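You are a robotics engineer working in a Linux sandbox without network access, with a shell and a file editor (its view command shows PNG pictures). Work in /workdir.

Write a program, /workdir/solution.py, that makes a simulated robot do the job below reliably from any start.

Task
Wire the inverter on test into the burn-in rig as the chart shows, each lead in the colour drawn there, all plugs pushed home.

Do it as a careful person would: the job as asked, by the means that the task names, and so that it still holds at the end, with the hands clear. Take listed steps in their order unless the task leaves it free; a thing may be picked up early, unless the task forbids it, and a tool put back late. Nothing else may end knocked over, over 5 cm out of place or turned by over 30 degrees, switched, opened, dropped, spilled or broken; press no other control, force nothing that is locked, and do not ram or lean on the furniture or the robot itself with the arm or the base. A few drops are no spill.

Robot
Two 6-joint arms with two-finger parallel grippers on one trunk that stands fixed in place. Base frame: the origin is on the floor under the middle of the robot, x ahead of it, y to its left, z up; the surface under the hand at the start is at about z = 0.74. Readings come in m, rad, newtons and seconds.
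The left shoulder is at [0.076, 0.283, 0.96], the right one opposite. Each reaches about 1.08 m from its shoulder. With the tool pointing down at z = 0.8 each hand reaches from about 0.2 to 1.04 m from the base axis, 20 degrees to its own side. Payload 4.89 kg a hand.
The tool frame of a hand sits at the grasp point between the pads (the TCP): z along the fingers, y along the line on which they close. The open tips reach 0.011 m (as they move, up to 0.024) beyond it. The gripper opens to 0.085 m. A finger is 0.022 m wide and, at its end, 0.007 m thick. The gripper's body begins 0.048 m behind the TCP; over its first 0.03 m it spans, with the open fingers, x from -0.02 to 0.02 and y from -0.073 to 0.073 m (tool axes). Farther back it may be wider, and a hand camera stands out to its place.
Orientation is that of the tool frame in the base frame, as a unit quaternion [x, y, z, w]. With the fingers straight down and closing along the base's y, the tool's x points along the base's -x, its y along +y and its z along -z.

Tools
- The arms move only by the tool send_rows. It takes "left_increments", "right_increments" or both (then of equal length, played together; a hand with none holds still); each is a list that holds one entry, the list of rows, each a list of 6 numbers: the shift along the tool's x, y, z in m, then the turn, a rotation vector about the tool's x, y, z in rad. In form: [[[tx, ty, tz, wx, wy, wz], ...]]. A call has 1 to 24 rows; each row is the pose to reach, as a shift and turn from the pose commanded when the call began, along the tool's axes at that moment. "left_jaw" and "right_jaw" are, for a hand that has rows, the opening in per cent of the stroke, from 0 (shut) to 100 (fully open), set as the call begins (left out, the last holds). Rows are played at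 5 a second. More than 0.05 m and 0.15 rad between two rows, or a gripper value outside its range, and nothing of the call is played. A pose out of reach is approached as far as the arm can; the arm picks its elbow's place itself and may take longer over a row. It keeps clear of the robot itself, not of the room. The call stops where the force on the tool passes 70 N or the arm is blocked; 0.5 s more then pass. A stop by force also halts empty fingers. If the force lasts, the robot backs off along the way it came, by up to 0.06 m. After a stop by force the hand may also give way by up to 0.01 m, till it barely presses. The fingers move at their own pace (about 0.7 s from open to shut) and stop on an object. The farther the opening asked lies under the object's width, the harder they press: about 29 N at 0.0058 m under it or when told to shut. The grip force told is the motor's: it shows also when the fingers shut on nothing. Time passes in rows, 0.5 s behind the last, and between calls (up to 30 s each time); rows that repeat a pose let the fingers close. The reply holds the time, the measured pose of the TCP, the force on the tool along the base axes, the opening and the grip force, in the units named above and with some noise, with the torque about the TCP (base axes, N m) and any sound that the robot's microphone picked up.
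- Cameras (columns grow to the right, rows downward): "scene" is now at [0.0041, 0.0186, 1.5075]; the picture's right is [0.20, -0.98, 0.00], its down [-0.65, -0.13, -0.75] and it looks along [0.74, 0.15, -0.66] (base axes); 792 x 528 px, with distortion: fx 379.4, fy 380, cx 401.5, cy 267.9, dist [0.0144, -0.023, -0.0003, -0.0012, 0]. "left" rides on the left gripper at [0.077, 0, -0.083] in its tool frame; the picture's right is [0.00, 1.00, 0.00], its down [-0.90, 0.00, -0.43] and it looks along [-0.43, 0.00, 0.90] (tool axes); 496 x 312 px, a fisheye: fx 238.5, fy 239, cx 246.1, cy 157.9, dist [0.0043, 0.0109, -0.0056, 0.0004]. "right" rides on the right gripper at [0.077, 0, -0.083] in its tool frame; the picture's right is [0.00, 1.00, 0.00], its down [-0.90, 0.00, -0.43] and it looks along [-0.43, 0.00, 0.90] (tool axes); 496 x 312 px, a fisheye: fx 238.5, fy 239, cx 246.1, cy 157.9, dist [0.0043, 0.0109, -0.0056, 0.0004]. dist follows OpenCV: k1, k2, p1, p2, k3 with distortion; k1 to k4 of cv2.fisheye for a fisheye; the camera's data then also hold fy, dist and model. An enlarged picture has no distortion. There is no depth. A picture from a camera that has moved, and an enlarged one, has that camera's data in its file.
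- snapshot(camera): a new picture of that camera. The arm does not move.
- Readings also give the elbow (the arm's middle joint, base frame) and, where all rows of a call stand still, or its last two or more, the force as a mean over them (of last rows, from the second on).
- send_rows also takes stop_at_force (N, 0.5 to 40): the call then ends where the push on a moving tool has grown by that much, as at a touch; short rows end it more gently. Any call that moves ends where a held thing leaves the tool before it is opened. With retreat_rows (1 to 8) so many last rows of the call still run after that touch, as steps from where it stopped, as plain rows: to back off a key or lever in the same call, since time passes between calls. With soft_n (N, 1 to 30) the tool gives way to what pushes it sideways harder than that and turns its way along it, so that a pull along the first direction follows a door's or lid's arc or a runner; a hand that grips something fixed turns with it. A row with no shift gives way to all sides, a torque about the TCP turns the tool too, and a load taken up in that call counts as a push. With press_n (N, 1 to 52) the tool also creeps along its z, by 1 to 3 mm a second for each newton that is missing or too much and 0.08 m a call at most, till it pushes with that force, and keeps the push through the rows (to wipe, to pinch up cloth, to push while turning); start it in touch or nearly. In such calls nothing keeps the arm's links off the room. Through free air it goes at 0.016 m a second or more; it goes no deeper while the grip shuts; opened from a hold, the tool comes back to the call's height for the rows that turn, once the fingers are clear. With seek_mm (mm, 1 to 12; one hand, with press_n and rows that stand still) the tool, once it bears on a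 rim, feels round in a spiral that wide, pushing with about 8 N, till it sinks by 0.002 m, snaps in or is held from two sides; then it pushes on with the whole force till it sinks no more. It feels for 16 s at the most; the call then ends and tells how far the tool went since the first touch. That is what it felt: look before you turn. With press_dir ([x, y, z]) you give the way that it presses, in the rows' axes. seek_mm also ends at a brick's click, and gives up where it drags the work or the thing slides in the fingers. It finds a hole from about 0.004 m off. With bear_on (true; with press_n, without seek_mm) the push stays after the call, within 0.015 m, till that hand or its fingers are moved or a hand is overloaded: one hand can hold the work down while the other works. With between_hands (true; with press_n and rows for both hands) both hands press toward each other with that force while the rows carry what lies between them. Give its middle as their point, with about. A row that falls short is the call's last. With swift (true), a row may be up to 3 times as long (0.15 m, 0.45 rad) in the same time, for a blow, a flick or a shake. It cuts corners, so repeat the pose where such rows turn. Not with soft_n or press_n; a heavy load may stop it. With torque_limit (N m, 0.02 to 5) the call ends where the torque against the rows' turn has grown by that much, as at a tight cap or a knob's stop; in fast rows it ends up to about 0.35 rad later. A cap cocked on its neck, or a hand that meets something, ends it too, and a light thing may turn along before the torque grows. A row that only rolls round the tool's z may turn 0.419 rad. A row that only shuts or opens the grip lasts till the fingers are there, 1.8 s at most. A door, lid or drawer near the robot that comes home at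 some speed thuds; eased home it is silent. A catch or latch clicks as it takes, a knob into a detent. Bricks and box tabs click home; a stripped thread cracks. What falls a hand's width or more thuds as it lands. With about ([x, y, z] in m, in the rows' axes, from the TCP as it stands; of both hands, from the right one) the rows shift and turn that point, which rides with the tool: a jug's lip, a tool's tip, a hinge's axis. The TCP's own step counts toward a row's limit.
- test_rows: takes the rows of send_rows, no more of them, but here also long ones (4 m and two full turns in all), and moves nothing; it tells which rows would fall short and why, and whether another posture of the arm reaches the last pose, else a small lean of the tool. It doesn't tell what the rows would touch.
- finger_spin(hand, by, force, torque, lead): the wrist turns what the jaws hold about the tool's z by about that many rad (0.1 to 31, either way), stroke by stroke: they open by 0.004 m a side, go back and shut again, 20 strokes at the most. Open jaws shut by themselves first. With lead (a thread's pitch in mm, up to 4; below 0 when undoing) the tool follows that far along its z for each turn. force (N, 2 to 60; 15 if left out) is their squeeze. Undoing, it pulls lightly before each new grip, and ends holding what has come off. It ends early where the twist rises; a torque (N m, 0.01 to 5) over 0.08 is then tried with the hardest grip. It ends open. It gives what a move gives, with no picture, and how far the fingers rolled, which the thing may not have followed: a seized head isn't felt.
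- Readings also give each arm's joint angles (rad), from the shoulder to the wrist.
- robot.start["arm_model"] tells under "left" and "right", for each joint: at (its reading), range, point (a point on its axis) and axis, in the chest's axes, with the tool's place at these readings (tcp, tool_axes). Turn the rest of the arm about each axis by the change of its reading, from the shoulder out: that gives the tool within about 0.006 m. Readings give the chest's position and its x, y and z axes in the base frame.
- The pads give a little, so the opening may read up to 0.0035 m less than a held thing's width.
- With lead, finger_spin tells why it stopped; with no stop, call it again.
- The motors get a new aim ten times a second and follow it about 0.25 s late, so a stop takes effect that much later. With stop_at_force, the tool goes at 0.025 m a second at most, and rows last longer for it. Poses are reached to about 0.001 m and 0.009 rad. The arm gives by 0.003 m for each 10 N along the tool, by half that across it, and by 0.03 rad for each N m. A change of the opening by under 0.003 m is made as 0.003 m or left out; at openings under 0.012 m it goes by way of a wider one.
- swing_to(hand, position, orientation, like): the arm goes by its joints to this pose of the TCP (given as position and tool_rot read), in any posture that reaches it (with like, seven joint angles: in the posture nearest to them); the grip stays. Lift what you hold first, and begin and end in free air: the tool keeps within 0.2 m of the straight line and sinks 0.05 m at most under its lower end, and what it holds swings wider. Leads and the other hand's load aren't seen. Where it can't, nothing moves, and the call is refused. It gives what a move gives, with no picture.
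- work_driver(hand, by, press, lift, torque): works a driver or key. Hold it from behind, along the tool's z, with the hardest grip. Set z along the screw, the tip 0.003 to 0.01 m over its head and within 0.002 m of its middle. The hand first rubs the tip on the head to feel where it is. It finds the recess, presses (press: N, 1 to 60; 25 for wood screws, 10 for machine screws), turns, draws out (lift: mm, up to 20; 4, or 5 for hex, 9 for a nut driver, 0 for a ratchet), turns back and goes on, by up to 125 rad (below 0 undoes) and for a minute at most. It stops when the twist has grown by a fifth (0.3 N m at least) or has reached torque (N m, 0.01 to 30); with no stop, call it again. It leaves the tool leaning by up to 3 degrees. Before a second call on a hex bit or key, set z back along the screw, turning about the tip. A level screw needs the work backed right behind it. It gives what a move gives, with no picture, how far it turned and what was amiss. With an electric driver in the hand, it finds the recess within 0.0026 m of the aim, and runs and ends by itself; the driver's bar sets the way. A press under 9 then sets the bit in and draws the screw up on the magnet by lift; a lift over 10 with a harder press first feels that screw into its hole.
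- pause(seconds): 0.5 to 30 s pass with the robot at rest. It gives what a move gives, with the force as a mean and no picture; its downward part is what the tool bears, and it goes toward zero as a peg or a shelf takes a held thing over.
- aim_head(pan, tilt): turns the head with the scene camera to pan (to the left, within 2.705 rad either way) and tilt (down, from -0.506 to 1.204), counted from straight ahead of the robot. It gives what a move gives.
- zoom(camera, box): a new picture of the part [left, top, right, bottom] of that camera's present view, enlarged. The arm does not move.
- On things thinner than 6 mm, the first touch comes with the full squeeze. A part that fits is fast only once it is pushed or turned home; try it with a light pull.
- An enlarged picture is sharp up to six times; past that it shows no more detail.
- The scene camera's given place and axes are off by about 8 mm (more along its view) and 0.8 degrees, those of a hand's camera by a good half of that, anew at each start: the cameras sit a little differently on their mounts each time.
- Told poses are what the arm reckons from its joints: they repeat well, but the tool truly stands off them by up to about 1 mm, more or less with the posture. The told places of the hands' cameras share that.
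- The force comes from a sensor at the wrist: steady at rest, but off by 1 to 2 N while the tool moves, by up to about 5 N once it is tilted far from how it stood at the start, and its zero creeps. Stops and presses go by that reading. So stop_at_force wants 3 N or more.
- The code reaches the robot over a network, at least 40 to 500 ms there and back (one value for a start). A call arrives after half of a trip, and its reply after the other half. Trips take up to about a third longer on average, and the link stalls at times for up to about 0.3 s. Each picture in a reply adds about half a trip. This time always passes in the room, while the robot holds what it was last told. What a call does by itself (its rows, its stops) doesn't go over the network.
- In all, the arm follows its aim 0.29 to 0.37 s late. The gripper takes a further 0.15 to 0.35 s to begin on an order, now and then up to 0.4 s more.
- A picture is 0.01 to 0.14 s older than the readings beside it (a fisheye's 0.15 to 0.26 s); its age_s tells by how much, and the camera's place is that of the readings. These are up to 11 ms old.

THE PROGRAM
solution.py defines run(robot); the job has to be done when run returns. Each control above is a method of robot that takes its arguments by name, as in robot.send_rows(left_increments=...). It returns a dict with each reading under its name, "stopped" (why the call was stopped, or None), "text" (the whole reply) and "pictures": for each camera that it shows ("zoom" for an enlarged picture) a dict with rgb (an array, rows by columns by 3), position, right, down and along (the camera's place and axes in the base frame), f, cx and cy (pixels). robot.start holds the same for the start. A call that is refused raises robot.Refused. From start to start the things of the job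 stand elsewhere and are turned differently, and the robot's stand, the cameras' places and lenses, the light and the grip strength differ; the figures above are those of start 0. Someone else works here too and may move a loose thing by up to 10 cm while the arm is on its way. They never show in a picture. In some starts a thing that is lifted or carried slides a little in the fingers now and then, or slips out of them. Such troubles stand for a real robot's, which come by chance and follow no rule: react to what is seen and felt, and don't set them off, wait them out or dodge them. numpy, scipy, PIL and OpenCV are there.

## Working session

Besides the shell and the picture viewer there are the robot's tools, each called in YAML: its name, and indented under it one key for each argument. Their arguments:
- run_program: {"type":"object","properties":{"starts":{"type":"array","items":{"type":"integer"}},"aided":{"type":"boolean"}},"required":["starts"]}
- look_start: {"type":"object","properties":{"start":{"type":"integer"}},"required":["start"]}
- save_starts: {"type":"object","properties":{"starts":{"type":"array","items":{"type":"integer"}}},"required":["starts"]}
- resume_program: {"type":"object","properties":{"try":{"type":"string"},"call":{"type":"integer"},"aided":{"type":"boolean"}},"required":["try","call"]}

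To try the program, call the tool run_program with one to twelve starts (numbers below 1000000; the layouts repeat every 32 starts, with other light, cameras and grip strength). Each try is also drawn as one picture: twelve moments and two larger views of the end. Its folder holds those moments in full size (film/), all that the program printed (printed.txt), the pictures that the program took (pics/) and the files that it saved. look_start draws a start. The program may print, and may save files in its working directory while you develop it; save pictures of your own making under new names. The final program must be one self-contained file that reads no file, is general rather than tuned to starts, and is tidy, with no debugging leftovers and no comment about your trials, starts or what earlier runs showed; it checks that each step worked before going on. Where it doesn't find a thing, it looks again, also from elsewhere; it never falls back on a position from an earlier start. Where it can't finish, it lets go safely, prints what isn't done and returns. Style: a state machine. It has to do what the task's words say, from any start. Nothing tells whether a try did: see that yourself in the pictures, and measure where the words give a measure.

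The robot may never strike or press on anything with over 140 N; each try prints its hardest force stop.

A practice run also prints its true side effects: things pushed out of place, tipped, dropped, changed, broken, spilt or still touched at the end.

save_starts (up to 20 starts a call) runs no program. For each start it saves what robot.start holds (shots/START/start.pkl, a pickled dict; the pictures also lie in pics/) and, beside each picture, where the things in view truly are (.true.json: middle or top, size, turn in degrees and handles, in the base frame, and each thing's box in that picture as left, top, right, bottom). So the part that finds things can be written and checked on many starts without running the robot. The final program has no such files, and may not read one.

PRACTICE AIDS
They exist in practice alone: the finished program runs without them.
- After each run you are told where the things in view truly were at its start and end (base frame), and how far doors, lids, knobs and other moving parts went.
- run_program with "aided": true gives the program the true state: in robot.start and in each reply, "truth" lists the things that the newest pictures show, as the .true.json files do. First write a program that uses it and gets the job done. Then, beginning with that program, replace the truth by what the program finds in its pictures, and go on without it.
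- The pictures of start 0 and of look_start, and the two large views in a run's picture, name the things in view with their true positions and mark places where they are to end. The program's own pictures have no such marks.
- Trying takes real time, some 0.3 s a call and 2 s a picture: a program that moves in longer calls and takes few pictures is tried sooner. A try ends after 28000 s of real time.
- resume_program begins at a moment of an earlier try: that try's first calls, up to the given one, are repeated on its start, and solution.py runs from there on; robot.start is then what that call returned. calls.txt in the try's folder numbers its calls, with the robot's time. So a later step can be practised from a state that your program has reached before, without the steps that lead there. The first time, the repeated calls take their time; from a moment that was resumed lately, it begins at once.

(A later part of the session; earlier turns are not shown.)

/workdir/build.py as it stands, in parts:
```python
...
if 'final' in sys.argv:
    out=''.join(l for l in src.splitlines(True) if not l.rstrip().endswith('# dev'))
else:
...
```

```bash
cd /workdir && sed -n 900,1469p solution.py
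```

```text
    at which the cable has been drawn without moving the plug.
    """
    rig = plan.rig
    paths, _, scores = plan.follow(plug, CABLE_LENGTH)[-1]
    cable = paths[scores.argmax(), :30]
    body = plug.at(np.linspace(TAIL, TIP - 0.01, 8))
    own = plan.near(plug.at(np.linspace(TAIL, TIP, 30)), 0.009) | plan.near(cable, 0.006)
    room = ndimage.distance_transform_edt(~ndimage.binary_opening((plan.taken > 0.6) & ~own)) * plan.step
    steps = np.arange(-0.15, 0.151, 0.01)
    least = 0.025 + 0.02 * min(len(vain), 3)
    shifts = np.array([(x, y, 0) for x in steps for y in steps if least < np.hypot(x, y) < 0.16])

    def crowding(points, wide, narrow):
        return ramp(plan.read(room, points).min(1), wide, narrow)

    choices = []
    for cost, grip, length in cable_grips(plan, plug, cable, fixed, arm):
        cost += sum(3 * ramp(np.linalg.norm(grip.point - point), 0.06, 0.02) for point in vain)
        goals = grip.point + shifts
        way = grip.point + np.linspace(0.1, 1, 20)[:, None] * shifts[:, None]
        cost = (cost + 1.5 * crowding(way, 0.016, 0.004) + 5 * np.linalg.norm(shifts, axis=1)
                + 5 * np.linalg.norm(goals - socket, axis=1) + 20 * (rig.depth(goals) < 0.03 - BENCH_DEPTH))
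        if anchor is not None:
            cost += 20 * (np.linalg.norm(goals - anchor, axis=1) > CABLE_LENGTH - length - 0.06)
        for yaw in (plug.yaw, *(rig.yaw + np.linspace(-1, 1, 5))):
            turn = wrapped(yaw - plug.yaw)
            laid = goals[:, None] + (body - grip.point) @ turned(turn * UP).T
            behind = goals[:, None] + (cable[:round(length / 0.005)] - grip.point) @ turned(turn * UP).T
            total = (cost + 8 * crowding(laid, 0.035, 0.012) + crowding(behind, 0.008, 0.002)
                     + 8 * ramp(rig.depth(laid).max(1), -0.08, -0.04) + abs(turn) * (0.3 + 10 * length)
                     + 2 * max(abs(wrapped(yaw - rig.yaw)) - 0.6, 0))
            for best in np.argsort(total)[:3]:
                choices.append((total[best], grip, Grip(goals[best], grip.yaw + turn, 0.0, grip.opening)))
    for cost, grip, goal in sorted(choices, key=lambda choice: choice[0]):
        poses = [end.pose(rig.bench) for end in (grip, goal)]
        if (cost < 20 and arm.reaches(poses[1]) and not hand_hits(poses[1], goal.opening, fixed)
                and abs(arm.roll(poses[1]) - arm.roll(poses[0])) < np.pi + 0.3):
            return grip, goal
    return None


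def centred(held):
    """A plug in the tool's frame, as the closing fingers centre it."""
    return Plug(held.colour, held.middle * [1, 0, 1], unit(held.axis * [1, 0, 1]))


# ---------------------------------------------------------------- what to do next

def views_of(views, plug):
    """The first of the views that shows the whole plug."""
    ends = around(plug.at(np.array([TAIL, FACE])), 0.012)[None]
    return [view for view in views if np.isfinite(view.sample(ends)).all()][:1] or views[:1]


def loose_plugs(plan, views, colour):
    """The plugs of this colour on the map, the clearest first."""
    fits = [fit_plug(views_of(views, plug), plug, [0.003, 0.003, 0.0003, 0.1, 0.01])
            for plug in plan.plugs(colour)]
    return [plug for plug, agreement in sorted(fits, key=lambda fit: -fit[1]) if agreement > 0.3]


def standing_out(views, rig, socket):
    """How far the plug in a socket is short of home; None if the socket is empty."""
    plug = rig.seated(socket)
    view = views_of(views, plug)[0]
    across = unit(np.cross(plug.axis, plug.middle - view.eye))
    along = np.arange(-0.007, -0.04, -0.0005)
    panel, rgb = (view.sample(plug.at(along) + np.outer(asides, across)[:, None])
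                  for asides in ((-0.02, -0.014, 0.014, 0.02), (-0.0047, -0.003, 0, 0.003, 0.0047)))
    pale, limit = paleness(rgb), 0.75 * np.percentile(paleness(panel), 60, axis=0)
    if (pale < ndimage.grey_closing(limit, 21))[1:4, along > SHOULDER].mean() < 0.7:
        return None
    foreign = sum(share for name, share in colour_shares(rgb).items() if name not in ("black", plug.colour))
    wide = (pale < limit) & (foreign < 0.7)
    end = along[np.cumsum((wide[0] & wide[4]) - 0.5).argmax()]
    start = Plug(plug.colour, plug.at(min(end + 0.0205, 0)), plug.axis)
    found, _ = fit_plug([view], start, [0.002, 0.0005, 0.0002, 0.02, 0.005], 0.002)
    return (plug.middle - found.middle) @ plug.axis


def leads(plan, loose, filled):
    """Sorts the loose plugs by the lines of the chart: {line: plugs from left to right}."""
    found = {}
    for colour in COLOURS:
        lines = [line for line in CHART if COLOUR[line[0]] == colour and not filled.issuperset(line)]
        lines.sort(key=filled.isdisjoint)
        plugs = sorted((plug for plug in loose if plug.colour == colour), key=lambda plug: -plug.middle[1])
        if len(lines) == 1:
            found[lines[0]] = plugs
        elif lines:
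            ends = [plan.rig.seated(i) for line in lines for i in line if i in filled] + plugs
            links = np.array([plan.links(end, ends) for end in ends]).reshape(len(ends), len(ends))
            links = np.pad(links + links.T, (0, 4 - len(ends)), constant_values=-30)
            pairing = max((((0, 1), (2, 3)), ((0, 2), (1, 3)), ((0, 3), (1, 2))),
                          key=lambda pairs: sum(links[pair] for pair in pairs))
            for line, pair in zip(lines, pairing):
                found[line] = [plug for plug in plugs if ends.index(plug) in pair]
    return found


def hindrance(rig, line, plugs):
    """How much the finished loop of a line of the chart will be in the way of these plugs."""
    first, second = (rig.seated(i).at(TAIL) for i in line)
    half = np.linalg.norm(second - first) / 2
    sag = np.sqrt(2 * (CABLE_LENGTH / np.pi) ** 2 - half ** 2) - 0.005
    angles = np.linspace(0, np.pi, 40)[:, None]
    loop = (first + second) / 2 + (first - second) / 2 * np.cos(angles) - sag * np.sin(angles) * rig.inward
    total = 0.0
    for plug in plugs:
        gaps = np.linalg.norm((loop - plug.at(WAIST))[:, :2], axis=1)
        offset = plug.middle - (first + second) / 2
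        within = np.hypot(offset @ rig.left / half, min(offset @ rig.inward, 0) / sag) < 1
        total += max(ramp(gaps.min(), 0.045, 0.015), 0.4 * within)
    return total


def moves(plan, loose, filled):
    """The plugs that could go in next: [(cost, plug, socket)].

    A lead that is begun comes first, then the one that leaves the others most room.
    """
    rig, fixed, options = plan.rig, fixed_things(plan.rig, filled), []
    lines = leads(plan, loose, filled)
    harm = {(a, b): hindrance(rig, a, lines[b]) for a, b in itertools.permutations(lines, 2)}
    for line, plugs in lines.items():
        ahead = min(sum(harm[pair] for pair in itertools.combinations((line, *order), 2))
                    for order in itertools.permutations(set(lines) - {line}))
        sockets = [i for i in line if i not in filled]
        pairs = zip(plugs, sockets) if len(plugs) == len(sockets) else itertools.product(plugs, sockets)
        blocked = {plug: min(plug_grip(plan, plug, fixed)[1] / 2, 1) for plug in plugs}
        for plug, socket in pairs:
            way = rig.sockets[socket] - plug.middle
            crosses = any(0 < (mate.middle - plug.middle)[1] * np.sign(way[1]) < abs(way[1]) + 0.01
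                          for mate in plugs)
            options.append((ahead + 0.5 * (blocked[plug] + sum(blocked.values())) + 0.4 * crosses
                            + np.linalg.norm(way) - 4 * (len(sockets) == 1), plug, socket))
    return options


# ---------------------------------------------------------------- the job

class Job:
    """The state machine.  Each state is a method that returns the next, or None at the end."""

    def __init__(self, robot):
        self.robot = robot
        self.arms = [Arm(robot, "left"), Arm(robot, "right")]
        self.scene, self.scene_pose, self.scene_sighting = Camera(robot, "scene"), None, None
        self.rig, self.plan, self.loose, self.gaps = None, None, [], {}
        self.heard, self.pressed, self.snags, self.draws = set(), set(), set(), []
        self.tries, self.searches = np.zeros(12, int), 0
        self.arm = self.plug = self.socket = self.grip = self.overhead = None
        self.held = self.backing = self.hole = self.clearance = self.misses = None

    @property
    def filled(self):
        return set(self.gaps)

    def run(self):
        state, refusals = self.locate_rig, 0
        while state and refusals < 5:
            try:
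                state = state()
            except self.robot.Refused as refusal:
                print(f"The robot refused a call: {refusal}")
                refusals += 1
                state = self.let_go if self.arm and refusals < 4 else self.give_up

    def report(self, what):
        print(f"{NAME[self.socket]}: {what}")

    # ---- finding the rig

    def locate_rig(self):
        for arm in self.arms:
            arm.park()
        for pan, tilt in ((0.0, 0.72), (0.15, 0.6), (-0.15, 0.85)):
            self.robot.aim_head(pan=pan, tilt=tilt)
            self.scene_pose = camera_pose(self.robot.snapshot(camera="scene")["pictures"]["scene"])
            for distance in (0.83, 0.7, 1.0):
                guess = Rig(np.array([distance, 0.0, BENCH_HEIGHT + SOCKET_HEIGHT]))
                view = self.scene.look(self.scene_pose, around(guess.sockets, 0.15))
                self.scene_sighting = sight(view, guess, 0.12, 0.4)
                if len(self.scene_sighting[1]) >= 6:
                    self.rig, _, _ = adjust([self.scene_sighting], guess, [0.3, 0.3, 0.005, 0.1])
                    return self.calibrate
        print("The rig's sockets were not found.")
        return self.give_up

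    def calibrate(self):
        """Finds how each camera sits on its mount, and with that the rig's exact place."""
        for arm in self.arms:
            if not any(self.calibrate_hand(arm, back) for back in (0.11, 0.14, 0.17)):
                print(f"The {arm.name} hand's camera did not find the sockets.")
                return self.give_up
            arm.park()
        self.rig = Rig(np.mean([arm.rig.middle for arm in self.arms], 0),
                       np.mean([arm.rig.yaw for arm in self.arms]))
        _, self.scene.fix, _ = adjust([self.scene_sighting], self.rig, [1e-5] * 4)
        return self.survey

    def calibrate_hand(self, arm, back):
        """Looks at the sockets from several sides, and at the fingertips.  Tells whether all agrees."""
        rig, sightings, doubt = self.rig, [], [0.03, 0.03, 0.005, 0.05]
        for left, height, tilt, yaw in ((0.05, 0.12, 0.4, 0.5), (0.12, 0.10, 0.7, 0.0),
                                        (0.22, 0.15, 0.3, 0.0), (0.30, 0.12, 0.4, -0.5)):
            pose = Pose(rig.on_bench(-back, left * arm.side, height),
                        pointing(rig.yaw + yaw * arm.side, tilt))
            (arm.move if sightings else arm.travel)(pose, opening=STROKE)
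            near = rig.on_bench(0, (left + 0.15 * yaw) * arm.side, SOCKET_HEIGHT)
            view = arm.look(around([near + 0.11 * way * rig.left for way in (-1, 1)], 0.04))
            sightings.append(sight(view, rig, 0.04, 0.06))
        sightings = [sighting for sighting in sightings if sighting[1]]
        if len(sightings) < 3:
            return False
        _, arm.camera.fix, _ = adjust(sightings, rig, doubt)
        spot = rig.on_bench(-0.09 - back, 0.4 * arm.side, 0.15)
        arm.move(Pose(spot, pointing(rig.yaw, -0.1)), opening=0.0)
        arm.set_jaws(0.0)
        mark = arm.pose.outer(FINGERTIP_MARK)
        view = arm.look(around(mark, 0.025))
        if (pixel := find_fingertips(view, arm.pose)) is None:
            return False
        arm.rig, arm.camera.fix, misfit = adjust(sightings, rig, doubt, [(view, mark, pixel)])
        return misfit < 0.8

    # ---- finding the plugs

    def missing(self, colour):
        """How many plugs of this colour are neither in a socket nor found on the bench."""
        return (sum(COLOUR[i] == colour for i in range(12) if i not in self.gaps)
                - sum(plug.colour == colour for plug in self.loose))

    def gather(self, plan, views):
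        """Adds the missing plugs that the map shows.  Tells whether all are found now."""
        for colour in filter(self.missing, COLOURS):
            new = [plug for plug in loose_plugs(plan, views, colour)
                   if all(np.linalg.norm(plug.middle - known.middle) > 0.01 for known in self.loose)]
            self.loose += new[:self.missing(colour)]
        self.plan.add_pins(self.loose)
        return not any(map(self.missing, COLOURS))

    def survey(self):
        """Finds which sockets are filled and where the loose plugs lie."""
        for arm in self.arms:
            arm.park()
        rig = self.rig
        corners = np.array([rig.on_bench(depth, left) for left in (-0.21, 0.21) for depth in (-0.33, 0.1)])
        views = [self.scene.look(self.scene_pose, corners + left * rig.left) for left in (0.0, 0.38, -0.38)]
        self.plan = Plan(views, rig, rig.on_bench(-0.36, -0.6), rig.on_bench(0.05, 0.6), 0.001)
        self.gaps = {i: gap for i in range(12) if (gap := standing_out(views, rig, i)) is not None}
        self.heard &= self.filled
        self.pressed &= self.filled
        self.loose = []
        return self.choose if self.gather(self.plan, views) or self.searches >= PATIENCE else self.search

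    def search(self):
        """Looks for the missing plugs from above, with the hands' cameras."""
        self.searches += 1
        near = np.mean([OFFSET[-1] / 2 - OFFSET[i] for i in range(12) if self.missing(COLOUR[i])])
        for left in sorted((0.36, 0.12, -0.12, -0.36), key=lambda left: abs(left - near)):
            arm = self.arms[left < 0]
            self.arms[left > 0].park()
            if self.gather(self.map_from_above(arm, left), [self.overhead]):
                break
        for arm in self.arms:
            arm.park()
        return self.choose

    def map_from_above(self, arm, left):
        """A hand's map of the whole depth of the bench at this place along the rig."""
        spot = arm.rig.on_bench(-BENCH_DEPTH / 2, left)
        self.overhead = arm.look_down(spot - 0.02 * arm.rig.inward + 0.35 * UP, -0.1, around(spot, 0.17))
        return Plan([self.overhead], arm.rig, spot - 0.17, spot + 0.17, 0.001)

    def choose(self):
        for socket in self.unseated():
            if self.tries[socket] < PATIENCE:
                self.socket, self.arm = socket, self.nearest_arm([self.rig.seated(socket)])
                self.tries[socket] += 1
                jammed = socket in self.pressed - self.heard and self.tries[socket] < PATIENCE - 2
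                return self.unplug if jammed else self.reach_back
        options = [option for option in moves(self.plan, self.loose, self.filled)
                   if self.tries[option[2]] < PATIENCE]
        if not options:
            return self.give_up if self.unseated() or len(self.filled) < 12 else self.finish
        _, self.plug, self.socket = min(options, key=lambda option: option[0] + 0.5 * self.tries[option[2]])
        self.arm = self.nearest_arm([self.plug, self.rig.seated(self.socket)])
        self.tries[self.socket] += 1
        return self.inspect

    def unseated(self):
        """The sockets whose plugs stand out, or were neither heard to snap in nor pressed home."""
        return [i for i, gap in self.gaps.items() if i not in self.heard | self.pressed
                or gap > (PROVEN_GAP if i in self.heard & self.pressed else HOME_GAP)]

    def nearest_arm(self, plugs):
        poses = [Grip(plug.middle, plug.yaw, WORK_TILT, 0).pose(self.rig.bench) for plug in plugs]
        return min(self.arms, key=lambda arm: max(np.linalg.norm(arm.wrist(pose)) for pose in poses))

    # ---- picking a plug up

    def find_again(self, plan):
        """Finds the chosen plug in the hand's map.  Tells whether it is still there."""
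        off = {plug: np.linalg.norm(plug.middle - self.plug.middle) for plug in plan.plugs(self.plug.colour)}
        if min(off.values(), default=1) > 0.015:
            self.report("the plug is no longer where it was seen")
            return False
        self.loose.remove(self.plug)
        self.plug, _ = fit_plug([self.overhead], min(off, key=off.get), [0.002, 0.002, 0.0002, 0.1, 0.005])
        self.loose.append(self.plug)
        plan.add_pins(self.loose)
        return True

    def vain_draws(self):
        """The points at which a cable was drawn while the chosen plug lay where it still does."""
        return [point for middle, point in self.draws if np.linalg.norm(middle - self.plug.middle) < 0.012]

    def inspect(self):
        """Looks at the plug from above, and picks a grip on it."""
        arm, rig, spot = self.arm, self.arm.rig, self.plug.at(WAIST)
        self.overhead = arm.look_down(spot - 0.04 * rig.inward + 0.26 * UP, 0.1, around(spot, 0.06))
        plan = Plan([self.overhead], rig, spot - 0.055, spot + 0.055, 0.0005)
        if not self.find_again(plan):
            return self.survey
        self.grip, cost = plug_grip(plan, self.plug, fixed_things(rig, self.filled))
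        self.backing = 0.03 * overhung(plan, self.plug)
        bearable = 0.7 + 0.3 * self.tries[self.socket] + 2 * len(self.vain_draws())
        if cost > bearable or self.socket in self.snags or not arm.reaches(self.grip.pose(rig.bench)):
            self.snags.discard(self.socket)
            return self.draw_clear
        return self.grasp

    def set_down_fingers(self, grip):
        """Lowers the open fingers till they touch.  Tells whether that was the bench."""
        arm, pose = self.arm, grip.pose(self.arm.rig.bench)
        arm.move(pose.shifted(0.006 * UP), pose.shifted(-0.004 * UP), pace=[0.005, 0.0013],
                 opening=grip.opening, stop_at_force=4)
        if arm.pose.position[2] > pose.position[2] + 0.0055:
            self.report("the fingers came down on something")
            return False
        return True

    def draw_clear(self):
        """Draws a plug that the fingers cannot get at out into the open, by its cable."""
        self.report("no room to grip the plug, drawing it clear")
        arm = min(self.arms, key=lambda arm: np.linalg.norm(self.plug.middle[:2] - arm.foot))
        if arm is not self.arm:
            self.arm.park()
        self.arm, rig = arm, arm.rig
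        plan = self.map_from_above(arm, (self.plug.middle - rig.middle) @ rig.left)
        if not self.find_again(plan):
            return self.survey
        mate = next(sum(line) - self.socket for line in CHART if self.socket in line)
        anchor = rig.seated(mate).at(TAIL) if mate in self.filled else None
        shift = plan_shift(plan, self.plug, fixed_things(rig, self.filled), arm,
                           rig.sockets[self.socket], anchor, self.vain_draws())
        self.draws.append((self.plug.middle, shift[0].point if shift else self.plug.middle))
        if shift is None:
            return self.survey
        start, goal = (grip.pose(rig.bench) for grip in shift)
        arm.travel(start.shifted(0.06 * UP), start.shifted(0.03 * UP), opening=shift[0].opening)
        if self.set_down_fingers(shift[0]):
            arm.set_jaws(0.0, 0.0005 * UP)
            if 0.001 < arm.width < 0.007:
                arm.move(start.shifted(0.008 * UP), goal.shifted(0.008 * UP), goal.shifted(0.002 * UP),
                         pace=[0.004, 0.01, 0.003], stop_at_force=8)
        return self.withdraw

    def grasp(self):
        arm, rig = self.arm, self.arm.rig
        hover = self.grip.pose(rig.bench).shifted(0.03 * UP)
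        arm.travel(hover.shifted(0.03 * UP), hover, opening=self.grip.opening + 0.004)
        view = arm.look(around(self.plug.at(np.array([TAIL, FACE])), 0.012))
        plug, agreement = fit_plug([self.overhead, view], self.plug, [0.002, 0.002, 0.0004, 0.05, 0.007])
        raised, better = fit_plug([self.overhead, view], self.plug, [0.002, 0.002, 0.004, 0.05, 0.2], 0.005)
        if better > agreement + 0.15:
            plug = raised
        if fit_plug([view], plug, [0.001, 0.001, 0.001, 0.02, 0.02])[1] < 0.25:
            self.report("the plug has moved")
            return self.withdraw
        if not self.set_down_fingers(self.grip):
            return self.withdraw
        arm.set_jaws(0.0, 0.0003 * UP)
        if not 0.0095 < arm.width < 0.0135:
            self.report("the fingers did not close on the plug alone")
            return self.withdraw
        self.held, self.misses = centred(plug.seen_from(arm.pose)), 0
        return self.carry

    # ---- putting it in

    def presenting(self, tip):
        """The pose at which the held plug points straight at the panels with its tip here."""
        axes = pointing(self.arm.rig.yaw, WORK_TILT)
        axes = turned(np.clip(np.cross(axes @ self.held.axis, self.arm.rig.inward), -0.25, 0.15)) @ axes
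        return Pose(tip - axes @ self.held.at(TIP), axes)

    def lost_plug(self):
        """The state to go on with if the plug's body has left the fingers, else None."""
        if self.arm.width > 0.009:
            return None
        self.report("the plug slipped out of the fingers")
        return self.put_back if self.arm.width > 0.002 else self.let_go

    def snagged(self):
        """The state to go on with if a pull stopped the last move, else None."""
        if not self.arm.stopped:
            return None
        self.report("a cable holds the hand back")
        self.snags.add(self.socket)
        return self.put_back

    def carry(self):
        """Takes the plug to its socket, first backing it out from under a cable if need be."""
        arm, rig = self.arm, self.arm.rig
        socket = rig.sockets[self.socket]
        if self.backing:
            low = arm.pose.shifted(0.005 * UP)
            arm.move(low, low.shifted(-self.backing * self.plug.axis), pace=0.005, stop_at_force=SNAG_FORCE)
        if not arm.stopped and arm.move(arm.pose.shifted(0.012 * UP), pace=0.006):
            arm.move(arm.pose.shifted(0.055 * UP), self.presenting(socket - 0.045 * rig.inward + 0.03 * UP),
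                     self.presenting(socket - 0.02 * rig.inward), pace=0.02, stop_at_force=SNAG_FORCE)
        return self.lost_plug() or self.snagged() or self.aim

    def aim(self):
        """Finds the plug and the hole in one picture."""
        arm, rig = self.arm, self.arm.rig
        socket = rig.sockets[self.socket]
        view = arm.look(around([arm.pose.outer(self.held.at(TAIL - 0.006)), socket], 0.012))
        expected = self.held.carried_by(arm.pose)
        plug, agreement = find_held_plug(view, expected)
        self.held = plug.seen_from(arm.pose)
        if agreement < 0.5 or abs(self.presenting(socket).axes[2] @ self.held.axis) > 0.06:
            self.report("the plug has turned in the fingers")
            return self.put_back
        hole = find_hole(view, rig, socket)
        self.hole = socket if hole is None else hole
        self.clearance = 0.003 + min(2 * np.linalg.norm(plug.at(TIP) - expected.at(TIP)), 0.007)
        return self.enter

    def sunk(self):
        """How far the pin is in its socket."""
        return (self.arm.pose.outer(self.held.at(TIP)) - self.hole) @ self.arm.rig.inward

    def enter(self):
        """Puts the pin half way in, feeling for the hole if it meets the panel."""
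        arm, inward = self.arm, self.arm.rig.inward
        before = self.presenting(self.hole - self.clearance * inward + 0.0003 * UP)
        arm.move(before, pace=0.008)
        arm.settle(before)
        arm.tare()
        if state := self.lost_plug():
            return state
        arm.move(before.shifted((self.clearance + 0.01) * inward), pace=0.0015, stop_at_force=14)
        if arm.stopped:
            arm.seek(inward)
            arm.relax()
        if self.sunk() > 0.004 or arm.snapped:
            return self.lost_plug() or self.push
        self.report("the pin did not find its hole")
        self.misses += 1
        arm.move(arm.pose.shifted(-0.012 * inward), self.presenting(self.hole - 0.02 * inward), pace=0.006)
        return self.lost_plug() or (self.aim if self.misses < 2 else self.put_back)

    def push(self):
        """Pushes the plug by its body, till it snaps in or the fingers slide on it."""
        arm = self.arm
        line = Pose(arm.pose.position, self.presenting(self.hole).axes)
        arm.drive(line, self.held.at(WAIST), arm.rig.inward, TIP - FACE + 0.002 - self.sunk(), 28)
        if arm.snapped:
            self.heard.add(self.socket)
            return self.let_go
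        self.gaps[self.socket] = 0.006
        arm.set_jaws(0.022)
        return self.press_home

    def pressing(self):
        """The pose with the fingers behind the shoulder of a plug that stands out, and their middle."""
        rig, gap = self.arm.rig, self.gaps[self.socket]
        behind = rig.seated(self.socket).at(SHOULDER - gap - FINGER_HALF_WIDTH - 0.001)
        pose = Grip(behind, rig.yaw, PRESS_TILT, 0.022).pose(behind[2] - BODY_RADIUS - 0.004)
        return pose, pose.local(behind)

    def reach_back(self):
        self.report("the plug is not quite home")
        self.arm.travel(self.pressing()[0].shifted(0.04 * UP), opening=0.022)
        return self.press_home

    def press_home(self):
        """Shuts the fingers behind the plug's shoulder, where they cannot slide, and pushes on that."""
        arm, (pose, held_at) = self.arm, self.pressing()
        if arm.move(pose, pace=0.005, stop_at_force=6):
            arm.tare()
            arm.set_jaws(0.0)
            if arm.width > 0.003:
                line = pose.shifted(0.0005 * min(self.tries[self.socket], 5) * UP)
                arm.drive(line, held_at, arm.rig.inward, self.gaps[self.socket] + 0.007, 45)
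                (self.heard if arm.snapped else self.pressed).add(self.socket)
        return self.let_go

    def unplug(self):
        """Draws out a plug that will not go home, as when a cable is caught behind it."""
        self.report("the plug will not go home, taking it out")
        arm, rig = self.arm, self.arm.rig
        self.pressed.discard(self.socket)
        plug = rig.seated(self.socket)
        plug.middle = plug.at(-self.gaps[self.socket])
        pose = Grip(plug.at(WAIST), rig.yaw, WORK_TILT, 0.022).pose(plug.middle[2] - BODY_RADIUS)
        arm.travel(pose.shifted(0.04 * UP), opening=0.022)
        if not arm.move(pose, pace=0.005, stop_at_force=6):
            return self.let_go
        arm.set_jaws(0.0)
        self.held = plug.seen_from(arm.pose)
        if not arm.move(pose.shifted(-0.022 * rig.inward), pace=0.003, stop_at_force=40):
            arm.relax()
            return self.let_go
        spot = rig.on_bench(-0.11, (plug.middle - rig.middle) @ rig.left, BODY_RADIUS)
        self.grip = Grip(spot, rig.yaw, WORK_TILT, 0.022)
        self.snags.add(self.socket)
        return self.put_back

    def put_back(self):
        """Lays the held plug down on the bench, at the place of the present grip."""
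        arm, rig = self.arm, self.arm.rig
        pose = self.grip.pose(rig.bench)
        back = np.clip(rig.depth(arm.pose.outer(self.held.at(TIP))) + 0.045, 0, 0.03)
        arm.move(arm.pose.shifted(back * (UP - rig.inward)), pose.shifted(0.065 * UP),
                 pose.shifted(0.035 * UP), pace=0.02, stop_at_force=SNAG_FORCE)
        arm.move(pose.shifted(0.001 * UP), pace=0.004, stop_at_force=5)
        return self.withdraw

    def let_go(self):
        """Opens the fingers at a socket and lifts them off the plug."""
        self.arm.set_jaws(0.022)
        self.arm.move(self.arm.pose.shifted(0.045 * UP - 0.005 * self.rig.inward), pace=0.015)
        return self.withdraw

    def withdraw(self):
        """Lets go and leaves.  A cable that hangs on the hand gets slack and room to fall off."""
        arm, start = self.arm, self.arm.pose
        arm.set_jaws(0.022)
        arm.move(start.shifted(0.02 * UP), pace=0.01, stop_at_force=SNAG_FORCE)
        if arm.leave():
            return self.survey
        spot = start.position + 0.02 * UP - max(self.rig.depth(start.position) + 0.08, 0) * self.rig.inward
        for opening, turn in ((0.06, 0.0), (0.06, 0.6), (0.06, -0.6), (0.0, 0.0), (STROKE, 0.0)):
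            self.report("a cable hangs on the hand")
            low = Pose(spot, turned(turn * UP) @ start.axes)
            above = low.shifted(max(arm.pose.position[2] - spot[2], 0) / 2 * UP)
            arm.move(above, low, pace=0.02, stop_at_force=SNAG_FORCE)
            arm.set_jaws(opening)
            if arm.leave():
                return self.survey
        return self.give_up

    # ---- the end

    def finish(self):
        print("All six leads are in.")

    def give_up(self):
        undone = [NAME[i] for i in range(12) if i not in self.filled or i in self.unseated()]
        print("Not plugged home:", ", ".join(undone))
        for arm in self.arms:
            arm.park(stop_at_force=SNAG_FORCE)


def run(robot):
    Job(robot).run()
```

```bash
cd /workdir && sed -i "s/    out=''.join(l for l in src.splitlines(True) if not l.rstrip().endswith('# dev'))/    out=re.sub(r'\\\\n{4,}','\\\\n\\\\n\\\\n',''.join(l for l in src.splitlines(True) if not l.rstrip().endswith('# dev')))/" build.py && cat build.py && python build.py final && wc -l solution.py && python -m pyflakes solution.py 2>&1 | head; python -c "import solution" && cp solution.py final_b.py && md5sum solution.py
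```

```text
import sys,re
src=''.join(open(f'/workdir/src/{n}.py').read() for n in ('a_head','b_vision','c_robot','d_plan','e_job'))
open('/workdir/core.py','w').write(src)
if 'final' in sys.argv:
    out=re.sub(r'\n{4,}','\n\n\n',''.join(l for l in src.splitlines(True) if not l.rstrip().endswith('# dev')))
else:
    out=src+open('/workdir/src/z_dev.py').read()
open('/workdir/solution.py','w').write(out)
1468 solution.py
python3.13: No module named pyflakes
ae1fb3bc6c68762d570726d7f8394852  solution.py
```

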